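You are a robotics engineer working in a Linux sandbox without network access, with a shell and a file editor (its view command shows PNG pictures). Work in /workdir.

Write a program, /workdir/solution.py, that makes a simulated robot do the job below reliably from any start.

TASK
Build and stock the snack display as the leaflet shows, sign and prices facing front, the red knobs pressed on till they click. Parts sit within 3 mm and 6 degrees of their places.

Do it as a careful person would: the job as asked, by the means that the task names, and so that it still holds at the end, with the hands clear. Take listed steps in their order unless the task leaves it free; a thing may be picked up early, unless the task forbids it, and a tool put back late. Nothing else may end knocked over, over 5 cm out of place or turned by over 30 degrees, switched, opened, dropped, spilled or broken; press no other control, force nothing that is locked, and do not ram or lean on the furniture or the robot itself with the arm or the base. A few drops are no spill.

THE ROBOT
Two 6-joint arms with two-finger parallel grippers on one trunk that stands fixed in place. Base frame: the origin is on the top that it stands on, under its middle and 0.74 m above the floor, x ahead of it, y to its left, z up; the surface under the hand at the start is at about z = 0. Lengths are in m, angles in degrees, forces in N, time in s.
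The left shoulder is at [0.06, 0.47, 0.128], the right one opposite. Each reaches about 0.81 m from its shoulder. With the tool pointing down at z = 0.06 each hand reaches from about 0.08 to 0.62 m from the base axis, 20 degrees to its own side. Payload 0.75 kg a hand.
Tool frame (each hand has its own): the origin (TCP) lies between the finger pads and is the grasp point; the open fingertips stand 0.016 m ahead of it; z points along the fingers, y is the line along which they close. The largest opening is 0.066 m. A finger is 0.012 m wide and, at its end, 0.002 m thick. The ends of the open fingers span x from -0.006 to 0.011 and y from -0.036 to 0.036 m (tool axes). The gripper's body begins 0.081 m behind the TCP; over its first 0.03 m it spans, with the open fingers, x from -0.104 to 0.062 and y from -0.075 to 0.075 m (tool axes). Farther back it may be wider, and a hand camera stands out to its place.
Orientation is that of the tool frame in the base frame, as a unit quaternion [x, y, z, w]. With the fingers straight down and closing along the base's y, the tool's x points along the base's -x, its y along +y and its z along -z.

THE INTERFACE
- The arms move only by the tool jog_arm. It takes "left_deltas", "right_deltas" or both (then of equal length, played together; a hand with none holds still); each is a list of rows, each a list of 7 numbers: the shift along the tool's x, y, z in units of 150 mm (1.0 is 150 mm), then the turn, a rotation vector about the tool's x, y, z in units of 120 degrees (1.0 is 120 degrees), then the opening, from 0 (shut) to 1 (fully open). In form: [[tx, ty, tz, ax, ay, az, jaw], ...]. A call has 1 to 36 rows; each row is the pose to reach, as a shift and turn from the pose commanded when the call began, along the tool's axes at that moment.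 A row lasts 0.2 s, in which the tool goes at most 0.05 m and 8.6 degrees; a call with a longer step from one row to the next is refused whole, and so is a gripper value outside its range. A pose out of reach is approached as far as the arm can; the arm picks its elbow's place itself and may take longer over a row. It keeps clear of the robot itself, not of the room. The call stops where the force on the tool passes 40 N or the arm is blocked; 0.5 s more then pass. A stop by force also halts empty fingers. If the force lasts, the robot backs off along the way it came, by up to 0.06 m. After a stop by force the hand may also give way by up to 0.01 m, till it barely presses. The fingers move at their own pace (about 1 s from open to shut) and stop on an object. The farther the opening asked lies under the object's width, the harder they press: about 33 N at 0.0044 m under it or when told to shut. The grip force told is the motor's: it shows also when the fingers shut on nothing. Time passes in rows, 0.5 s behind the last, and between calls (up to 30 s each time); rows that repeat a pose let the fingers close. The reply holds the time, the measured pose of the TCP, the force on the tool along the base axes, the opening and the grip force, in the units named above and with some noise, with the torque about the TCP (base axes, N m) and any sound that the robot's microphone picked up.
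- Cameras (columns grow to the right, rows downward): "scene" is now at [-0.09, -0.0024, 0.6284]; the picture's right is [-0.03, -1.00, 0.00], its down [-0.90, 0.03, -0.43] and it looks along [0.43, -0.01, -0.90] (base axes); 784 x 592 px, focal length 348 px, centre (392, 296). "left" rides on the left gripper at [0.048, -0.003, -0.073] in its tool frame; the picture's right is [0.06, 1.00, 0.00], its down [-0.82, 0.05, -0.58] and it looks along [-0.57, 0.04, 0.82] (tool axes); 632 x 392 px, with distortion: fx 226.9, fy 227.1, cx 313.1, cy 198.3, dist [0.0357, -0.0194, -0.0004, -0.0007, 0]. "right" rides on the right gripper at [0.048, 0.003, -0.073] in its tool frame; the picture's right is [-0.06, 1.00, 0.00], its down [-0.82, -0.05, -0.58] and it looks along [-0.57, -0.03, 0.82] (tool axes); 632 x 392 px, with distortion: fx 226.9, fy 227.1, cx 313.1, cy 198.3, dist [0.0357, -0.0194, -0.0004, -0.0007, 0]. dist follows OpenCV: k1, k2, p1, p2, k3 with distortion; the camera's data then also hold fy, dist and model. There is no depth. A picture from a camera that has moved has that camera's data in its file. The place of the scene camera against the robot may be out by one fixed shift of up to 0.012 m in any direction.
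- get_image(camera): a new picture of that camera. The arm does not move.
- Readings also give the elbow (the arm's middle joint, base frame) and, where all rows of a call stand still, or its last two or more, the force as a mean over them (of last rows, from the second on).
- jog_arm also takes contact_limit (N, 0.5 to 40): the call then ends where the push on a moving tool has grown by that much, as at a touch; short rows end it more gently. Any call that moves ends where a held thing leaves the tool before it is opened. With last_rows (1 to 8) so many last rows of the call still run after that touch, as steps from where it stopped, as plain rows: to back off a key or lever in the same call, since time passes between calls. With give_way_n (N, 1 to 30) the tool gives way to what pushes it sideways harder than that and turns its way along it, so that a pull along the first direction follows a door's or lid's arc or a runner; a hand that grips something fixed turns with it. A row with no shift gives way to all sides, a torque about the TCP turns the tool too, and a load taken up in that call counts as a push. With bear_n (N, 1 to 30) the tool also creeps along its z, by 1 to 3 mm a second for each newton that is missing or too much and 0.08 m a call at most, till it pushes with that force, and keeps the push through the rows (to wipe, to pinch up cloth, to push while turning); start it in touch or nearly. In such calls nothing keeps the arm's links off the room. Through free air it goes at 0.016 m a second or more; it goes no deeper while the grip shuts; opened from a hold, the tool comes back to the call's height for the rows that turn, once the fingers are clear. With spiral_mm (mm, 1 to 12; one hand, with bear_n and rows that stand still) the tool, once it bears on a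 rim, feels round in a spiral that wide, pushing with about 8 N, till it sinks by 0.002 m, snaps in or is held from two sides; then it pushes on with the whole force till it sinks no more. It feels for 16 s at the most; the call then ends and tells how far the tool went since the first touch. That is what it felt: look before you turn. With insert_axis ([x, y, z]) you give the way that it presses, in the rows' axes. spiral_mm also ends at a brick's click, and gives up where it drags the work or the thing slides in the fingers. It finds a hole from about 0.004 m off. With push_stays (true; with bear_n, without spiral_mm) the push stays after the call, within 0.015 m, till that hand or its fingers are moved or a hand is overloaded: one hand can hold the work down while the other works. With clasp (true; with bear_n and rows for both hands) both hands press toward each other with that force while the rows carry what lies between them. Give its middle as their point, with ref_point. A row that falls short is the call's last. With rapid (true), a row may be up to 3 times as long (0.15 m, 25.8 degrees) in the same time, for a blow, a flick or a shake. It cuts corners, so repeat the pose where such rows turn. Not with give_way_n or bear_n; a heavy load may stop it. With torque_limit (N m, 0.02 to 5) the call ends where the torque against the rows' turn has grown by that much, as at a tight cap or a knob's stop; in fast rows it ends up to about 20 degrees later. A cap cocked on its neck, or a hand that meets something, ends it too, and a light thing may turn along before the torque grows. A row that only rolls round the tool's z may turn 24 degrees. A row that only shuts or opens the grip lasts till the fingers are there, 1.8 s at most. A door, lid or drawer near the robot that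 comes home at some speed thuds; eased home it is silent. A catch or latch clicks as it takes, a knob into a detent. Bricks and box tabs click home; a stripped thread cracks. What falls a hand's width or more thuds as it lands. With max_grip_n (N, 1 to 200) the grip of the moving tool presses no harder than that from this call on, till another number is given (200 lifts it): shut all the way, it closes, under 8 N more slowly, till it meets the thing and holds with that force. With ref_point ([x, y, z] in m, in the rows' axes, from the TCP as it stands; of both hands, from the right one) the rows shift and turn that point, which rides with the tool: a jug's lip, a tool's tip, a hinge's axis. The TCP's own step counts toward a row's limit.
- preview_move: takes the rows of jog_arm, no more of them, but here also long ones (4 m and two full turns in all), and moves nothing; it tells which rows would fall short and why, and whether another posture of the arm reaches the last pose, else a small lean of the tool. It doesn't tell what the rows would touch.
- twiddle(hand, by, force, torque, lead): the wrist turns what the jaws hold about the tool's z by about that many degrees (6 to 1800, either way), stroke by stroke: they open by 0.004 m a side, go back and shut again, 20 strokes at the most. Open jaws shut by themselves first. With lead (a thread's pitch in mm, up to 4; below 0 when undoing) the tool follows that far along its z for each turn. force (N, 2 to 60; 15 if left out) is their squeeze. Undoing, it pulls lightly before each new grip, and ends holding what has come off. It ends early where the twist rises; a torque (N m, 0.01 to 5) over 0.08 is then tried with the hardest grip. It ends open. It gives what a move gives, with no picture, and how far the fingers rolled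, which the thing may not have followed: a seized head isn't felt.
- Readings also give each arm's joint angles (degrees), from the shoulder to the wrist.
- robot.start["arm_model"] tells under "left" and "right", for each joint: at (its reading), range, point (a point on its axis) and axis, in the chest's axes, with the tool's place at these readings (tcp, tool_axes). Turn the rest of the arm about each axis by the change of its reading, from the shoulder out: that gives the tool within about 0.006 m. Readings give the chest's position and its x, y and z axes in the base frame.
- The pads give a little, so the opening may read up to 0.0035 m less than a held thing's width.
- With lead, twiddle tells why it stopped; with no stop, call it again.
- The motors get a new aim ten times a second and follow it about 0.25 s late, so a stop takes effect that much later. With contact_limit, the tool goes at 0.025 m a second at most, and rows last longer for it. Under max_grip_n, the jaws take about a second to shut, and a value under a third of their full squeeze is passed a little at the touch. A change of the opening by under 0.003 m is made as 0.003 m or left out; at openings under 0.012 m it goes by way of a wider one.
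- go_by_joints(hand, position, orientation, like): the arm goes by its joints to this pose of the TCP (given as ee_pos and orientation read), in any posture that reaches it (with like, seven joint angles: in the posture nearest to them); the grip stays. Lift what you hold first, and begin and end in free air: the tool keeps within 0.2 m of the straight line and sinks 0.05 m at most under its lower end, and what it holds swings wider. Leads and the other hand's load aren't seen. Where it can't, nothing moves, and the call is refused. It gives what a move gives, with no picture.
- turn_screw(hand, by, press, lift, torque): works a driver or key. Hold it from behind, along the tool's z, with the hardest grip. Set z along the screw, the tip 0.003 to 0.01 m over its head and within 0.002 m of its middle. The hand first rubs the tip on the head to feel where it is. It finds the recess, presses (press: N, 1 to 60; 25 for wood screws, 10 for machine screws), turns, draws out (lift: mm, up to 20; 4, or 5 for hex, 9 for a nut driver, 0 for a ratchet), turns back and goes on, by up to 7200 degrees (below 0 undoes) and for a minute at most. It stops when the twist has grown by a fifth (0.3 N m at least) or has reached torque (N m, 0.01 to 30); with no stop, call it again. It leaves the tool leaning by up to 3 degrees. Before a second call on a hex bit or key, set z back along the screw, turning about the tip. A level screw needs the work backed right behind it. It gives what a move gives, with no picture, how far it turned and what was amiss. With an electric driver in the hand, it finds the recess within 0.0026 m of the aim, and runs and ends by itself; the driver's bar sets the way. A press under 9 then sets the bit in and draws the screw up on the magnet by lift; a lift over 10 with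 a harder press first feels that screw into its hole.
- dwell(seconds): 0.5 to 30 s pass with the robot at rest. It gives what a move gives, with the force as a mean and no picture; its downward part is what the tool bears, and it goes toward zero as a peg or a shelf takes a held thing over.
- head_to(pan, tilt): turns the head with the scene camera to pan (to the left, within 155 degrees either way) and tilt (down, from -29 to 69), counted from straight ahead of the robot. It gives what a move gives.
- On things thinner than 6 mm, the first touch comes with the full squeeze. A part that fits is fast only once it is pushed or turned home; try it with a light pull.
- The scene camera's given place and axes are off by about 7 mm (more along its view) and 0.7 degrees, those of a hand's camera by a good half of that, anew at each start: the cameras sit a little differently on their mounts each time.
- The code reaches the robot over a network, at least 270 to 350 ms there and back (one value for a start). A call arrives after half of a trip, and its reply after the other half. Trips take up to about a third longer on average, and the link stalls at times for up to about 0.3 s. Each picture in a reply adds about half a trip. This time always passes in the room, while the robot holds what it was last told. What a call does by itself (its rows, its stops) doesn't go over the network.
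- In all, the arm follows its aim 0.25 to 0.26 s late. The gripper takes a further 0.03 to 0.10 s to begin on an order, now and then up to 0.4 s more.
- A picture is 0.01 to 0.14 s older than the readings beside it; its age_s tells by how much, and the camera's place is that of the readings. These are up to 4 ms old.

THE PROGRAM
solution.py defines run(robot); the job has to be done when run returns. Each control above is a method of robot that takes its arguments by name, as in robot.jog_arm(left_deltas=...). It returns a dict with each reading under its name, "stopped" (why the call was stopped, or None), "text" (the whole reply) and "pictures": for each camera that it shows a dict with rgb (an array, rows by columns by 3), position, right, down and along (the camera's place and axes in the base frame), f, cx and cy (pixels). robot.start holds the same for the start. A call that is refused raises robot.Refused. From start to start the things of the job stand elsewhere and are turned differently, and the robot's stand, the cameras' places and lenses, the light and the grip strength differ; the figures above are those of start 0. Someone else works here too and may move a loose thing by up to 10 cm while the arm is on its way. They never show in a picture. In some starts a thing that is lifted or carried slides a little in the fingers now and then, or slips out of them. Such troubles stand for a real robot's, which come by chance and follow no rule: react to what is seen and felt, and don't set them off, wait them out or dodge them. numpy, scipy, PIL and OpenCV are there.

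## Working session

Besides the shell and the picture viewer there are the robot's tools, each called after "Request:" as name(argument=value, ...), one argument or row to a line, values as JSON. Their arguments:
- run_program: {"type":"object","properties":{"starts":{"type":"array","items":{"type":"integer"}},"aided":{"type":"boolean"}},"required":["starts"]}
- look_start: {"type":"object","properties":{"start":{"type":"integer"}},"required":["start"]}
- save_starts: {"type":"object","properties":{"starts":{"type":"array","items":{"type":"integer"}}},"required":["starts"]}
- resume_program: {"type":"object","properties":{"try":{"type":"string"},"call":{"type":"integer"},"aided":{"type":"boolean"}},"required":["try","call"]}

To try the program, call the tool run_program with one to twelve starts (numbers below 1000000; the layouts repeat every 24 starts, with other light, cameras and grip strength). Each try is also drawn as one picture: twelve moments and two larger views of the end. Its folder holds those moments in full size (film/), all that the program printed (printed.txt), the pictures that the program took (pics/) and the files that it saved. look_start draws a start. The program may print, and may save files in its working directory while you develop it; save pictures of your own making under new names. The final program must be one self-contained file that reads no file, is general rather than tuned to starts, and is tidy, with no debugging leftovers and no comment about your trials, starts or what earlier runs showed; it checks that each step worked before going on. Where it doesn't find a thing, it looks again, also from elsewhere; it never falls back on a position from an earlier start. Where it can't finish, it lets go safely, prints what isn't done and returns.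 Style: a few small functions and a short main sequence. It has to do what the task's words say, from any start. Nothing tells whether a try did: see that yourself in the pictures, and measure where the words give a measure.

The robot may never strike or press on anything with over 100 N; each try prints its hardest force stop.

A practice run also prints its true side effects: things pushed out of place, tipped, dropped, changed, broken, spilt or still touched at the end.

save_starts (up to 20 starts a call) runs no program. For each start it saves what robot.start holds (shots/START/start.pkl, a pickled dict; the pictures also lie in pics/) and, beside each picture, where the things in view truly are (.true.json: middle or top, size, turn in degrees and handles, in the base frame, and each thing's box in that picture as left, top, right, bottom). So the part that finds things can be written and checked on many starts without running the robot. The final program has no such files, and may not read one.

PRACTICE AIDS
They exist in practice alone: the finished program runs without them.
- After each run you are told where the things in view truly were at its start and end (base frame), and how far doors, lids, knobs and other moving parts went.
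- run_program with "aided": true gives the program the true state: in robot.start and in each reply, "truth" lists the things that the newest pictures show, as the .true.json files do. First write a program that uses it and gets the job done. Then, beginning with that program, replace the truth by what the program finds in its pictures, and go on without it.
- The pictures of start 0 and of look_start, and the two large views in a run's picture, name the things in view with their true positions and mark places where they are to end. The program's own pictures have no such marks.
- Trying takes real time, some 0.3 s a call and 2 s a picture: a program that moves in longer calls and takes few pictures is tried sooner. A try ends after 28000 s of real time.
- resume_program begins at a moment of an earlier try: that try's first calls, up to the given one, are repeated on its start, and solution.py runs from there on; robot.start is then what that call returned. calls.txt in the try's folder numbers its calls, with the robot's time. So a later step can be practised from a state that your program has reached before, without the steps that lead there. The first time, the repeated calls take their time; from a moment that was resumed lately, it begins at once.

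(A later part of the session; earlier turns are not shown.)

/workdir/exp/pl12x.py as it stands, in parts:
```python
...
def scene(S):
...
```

View /workdir/v/b.jpg

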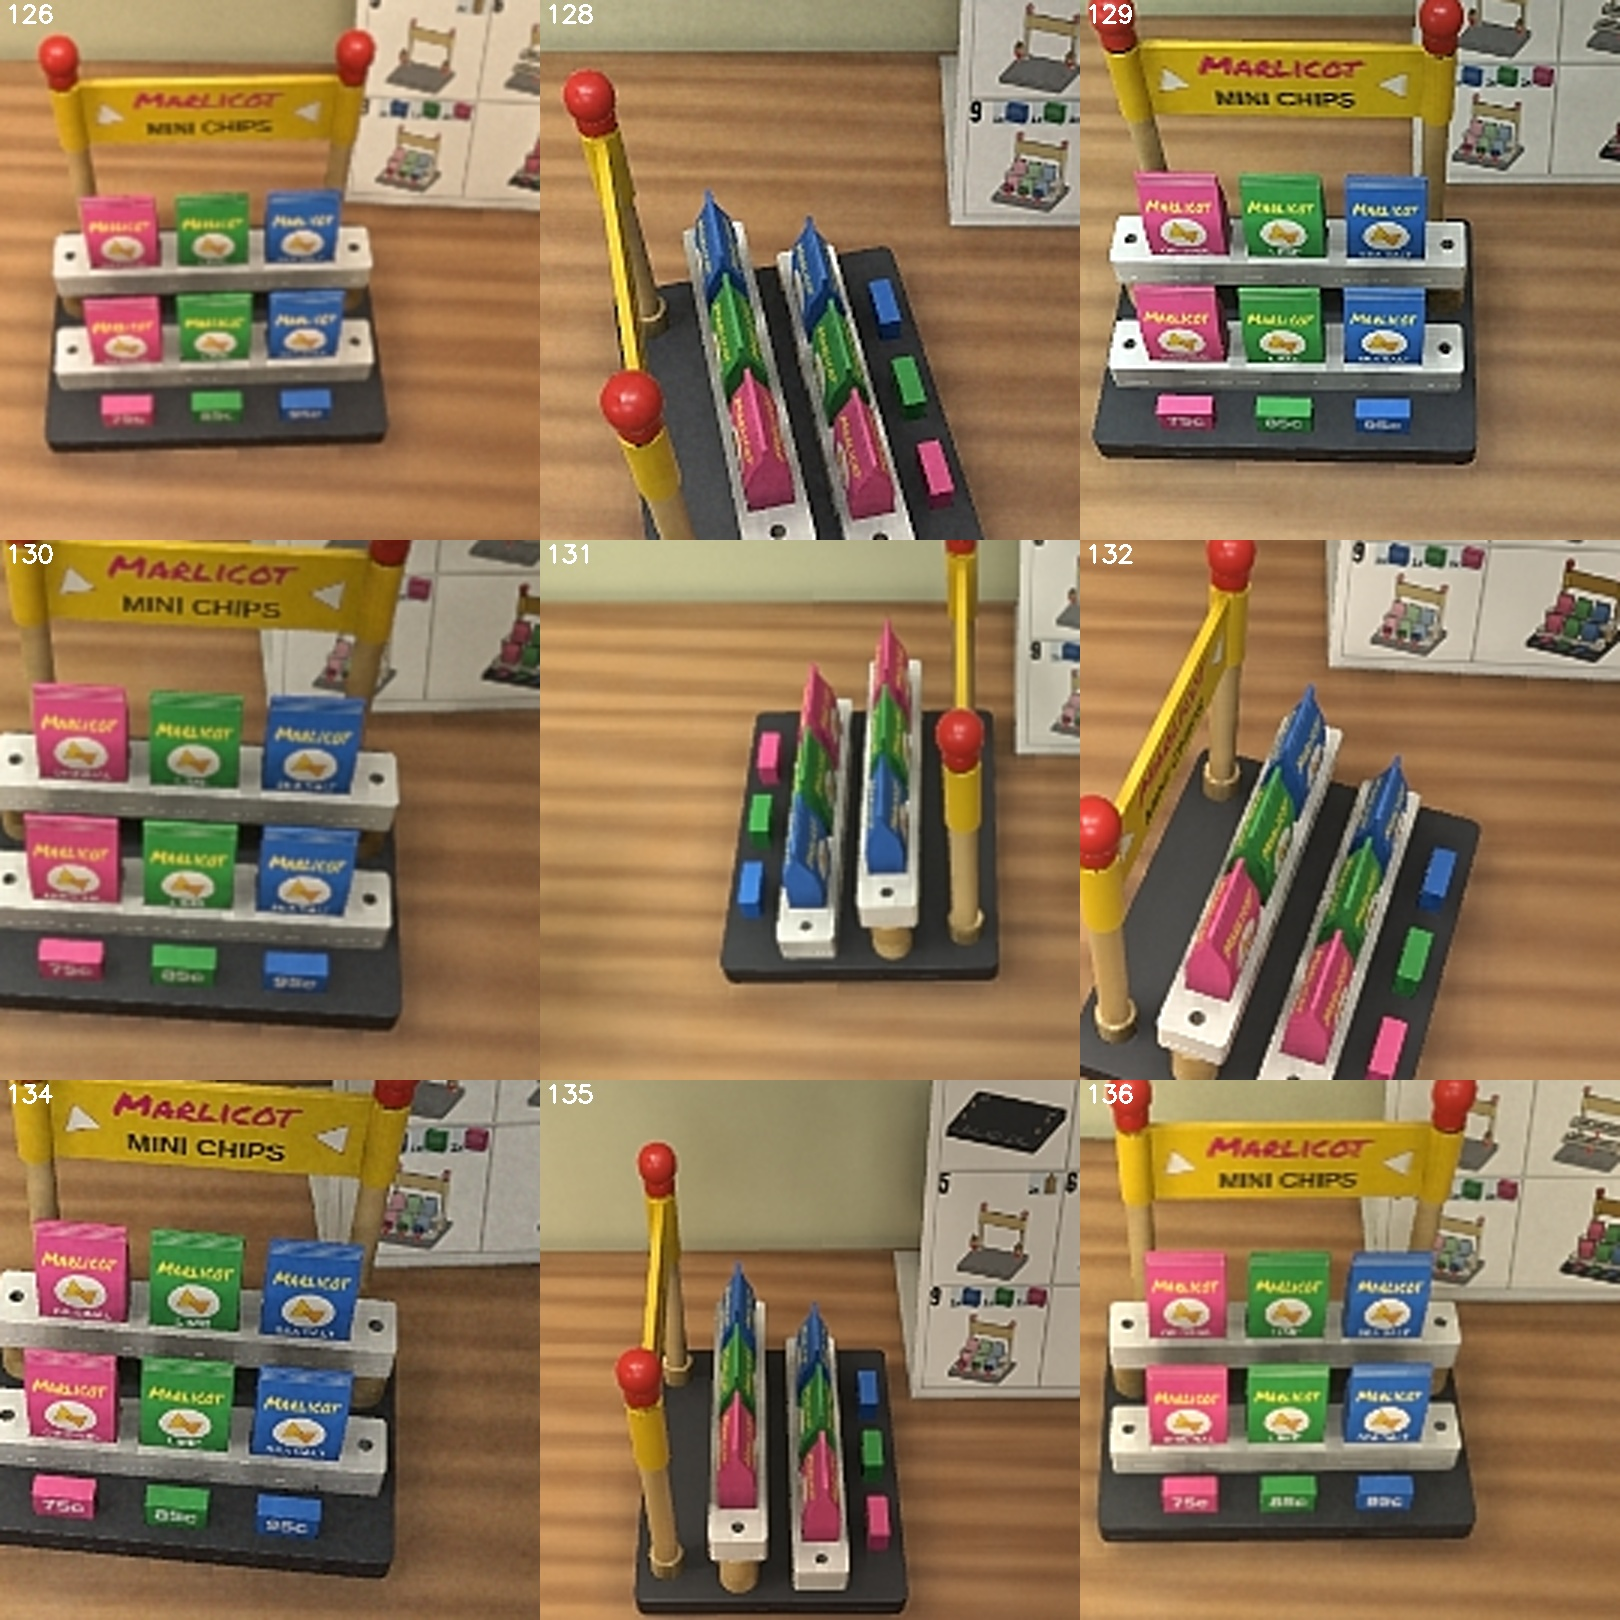

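View /workdir/v/a.jpg

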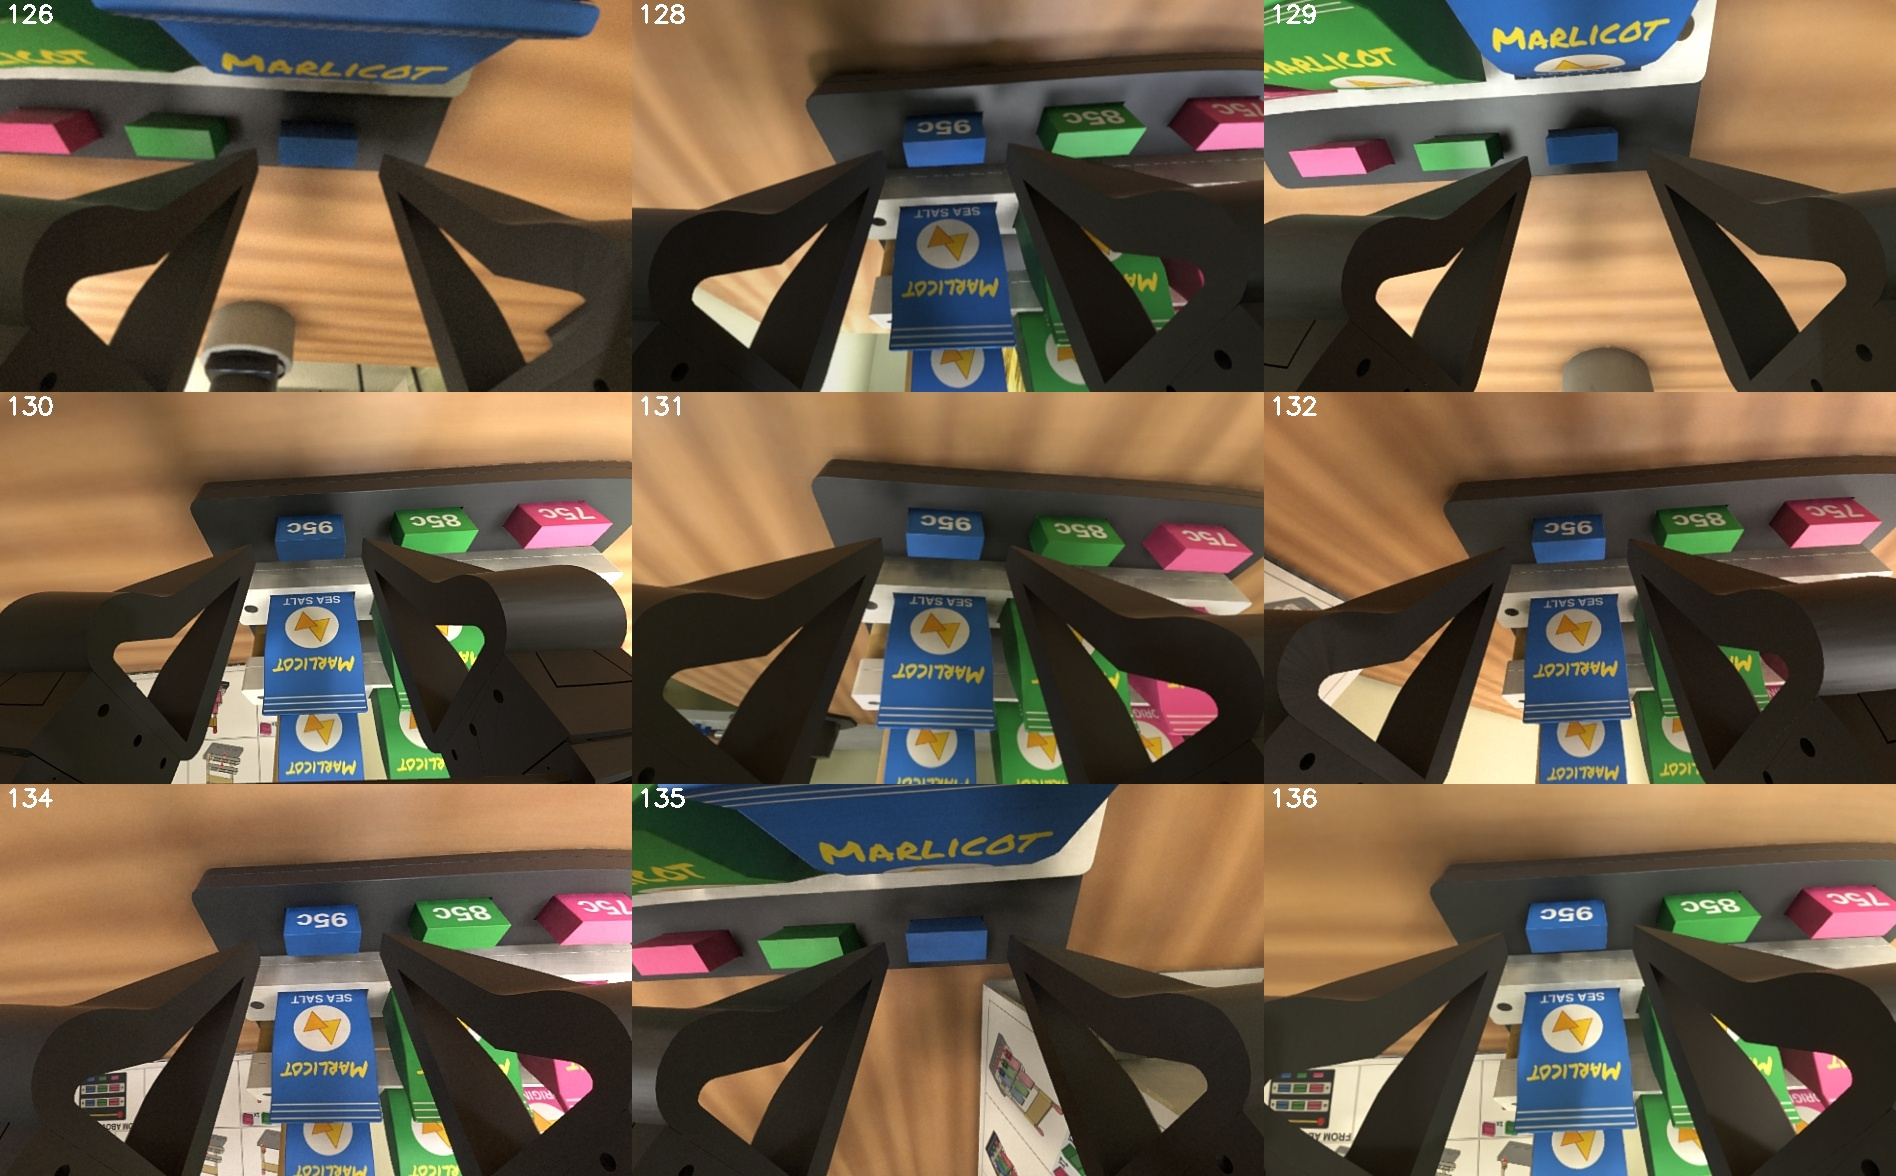

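```bash
cd /workdir; python - <<'EOF'
import glob,cv2,numpy as np
B=[]
for d in ('037_start130','038_start134'):
    F=sorted(glob.glob('/workdir/runs/'+d+'/pics/*scene.png'),key=lambda f:int(f.split('/')[-1].split('_')[0]))
    B.append(cv2.resize(cv2.imread(F[-1])[90:370,260:540],(700,700),interpolation=cv2.INTER_CUBIC))
cv2.imwrite('/workdir/v/a.jpg',np.hstack(B))
EOF
```

```text
(no output)
```

View /workdir/v/a.jpg

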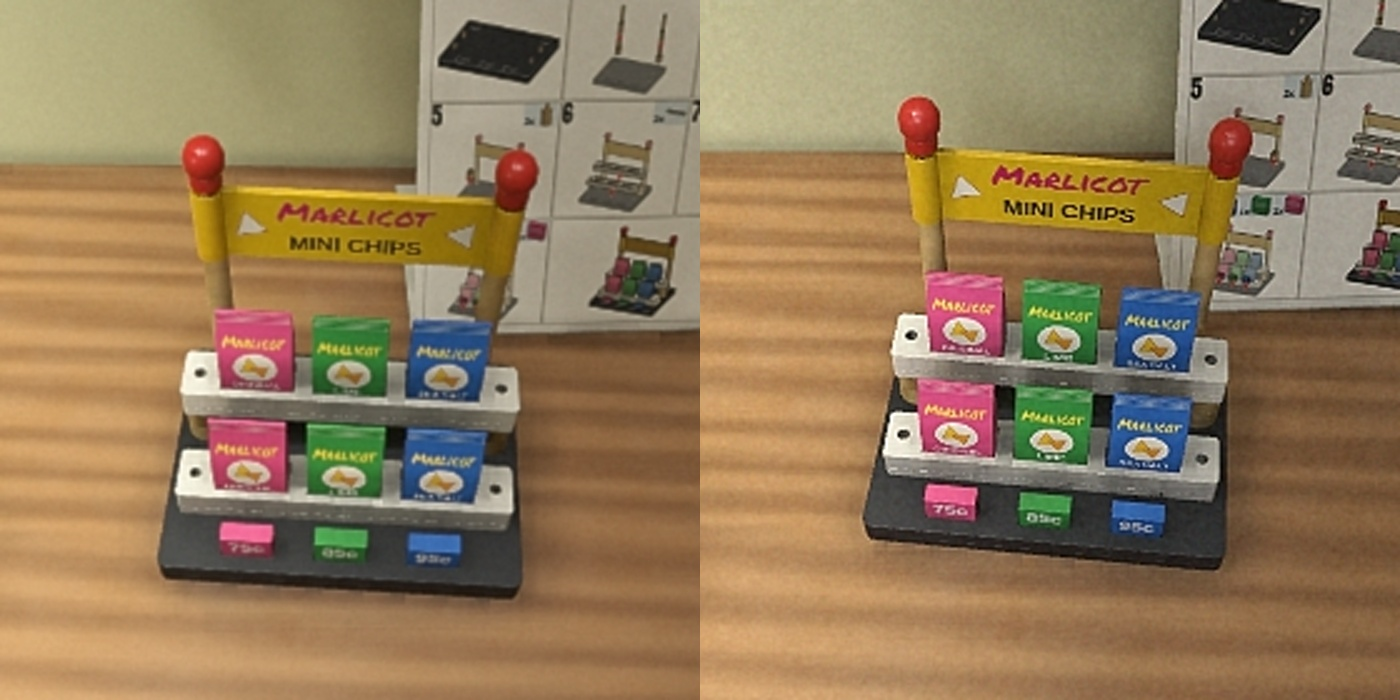

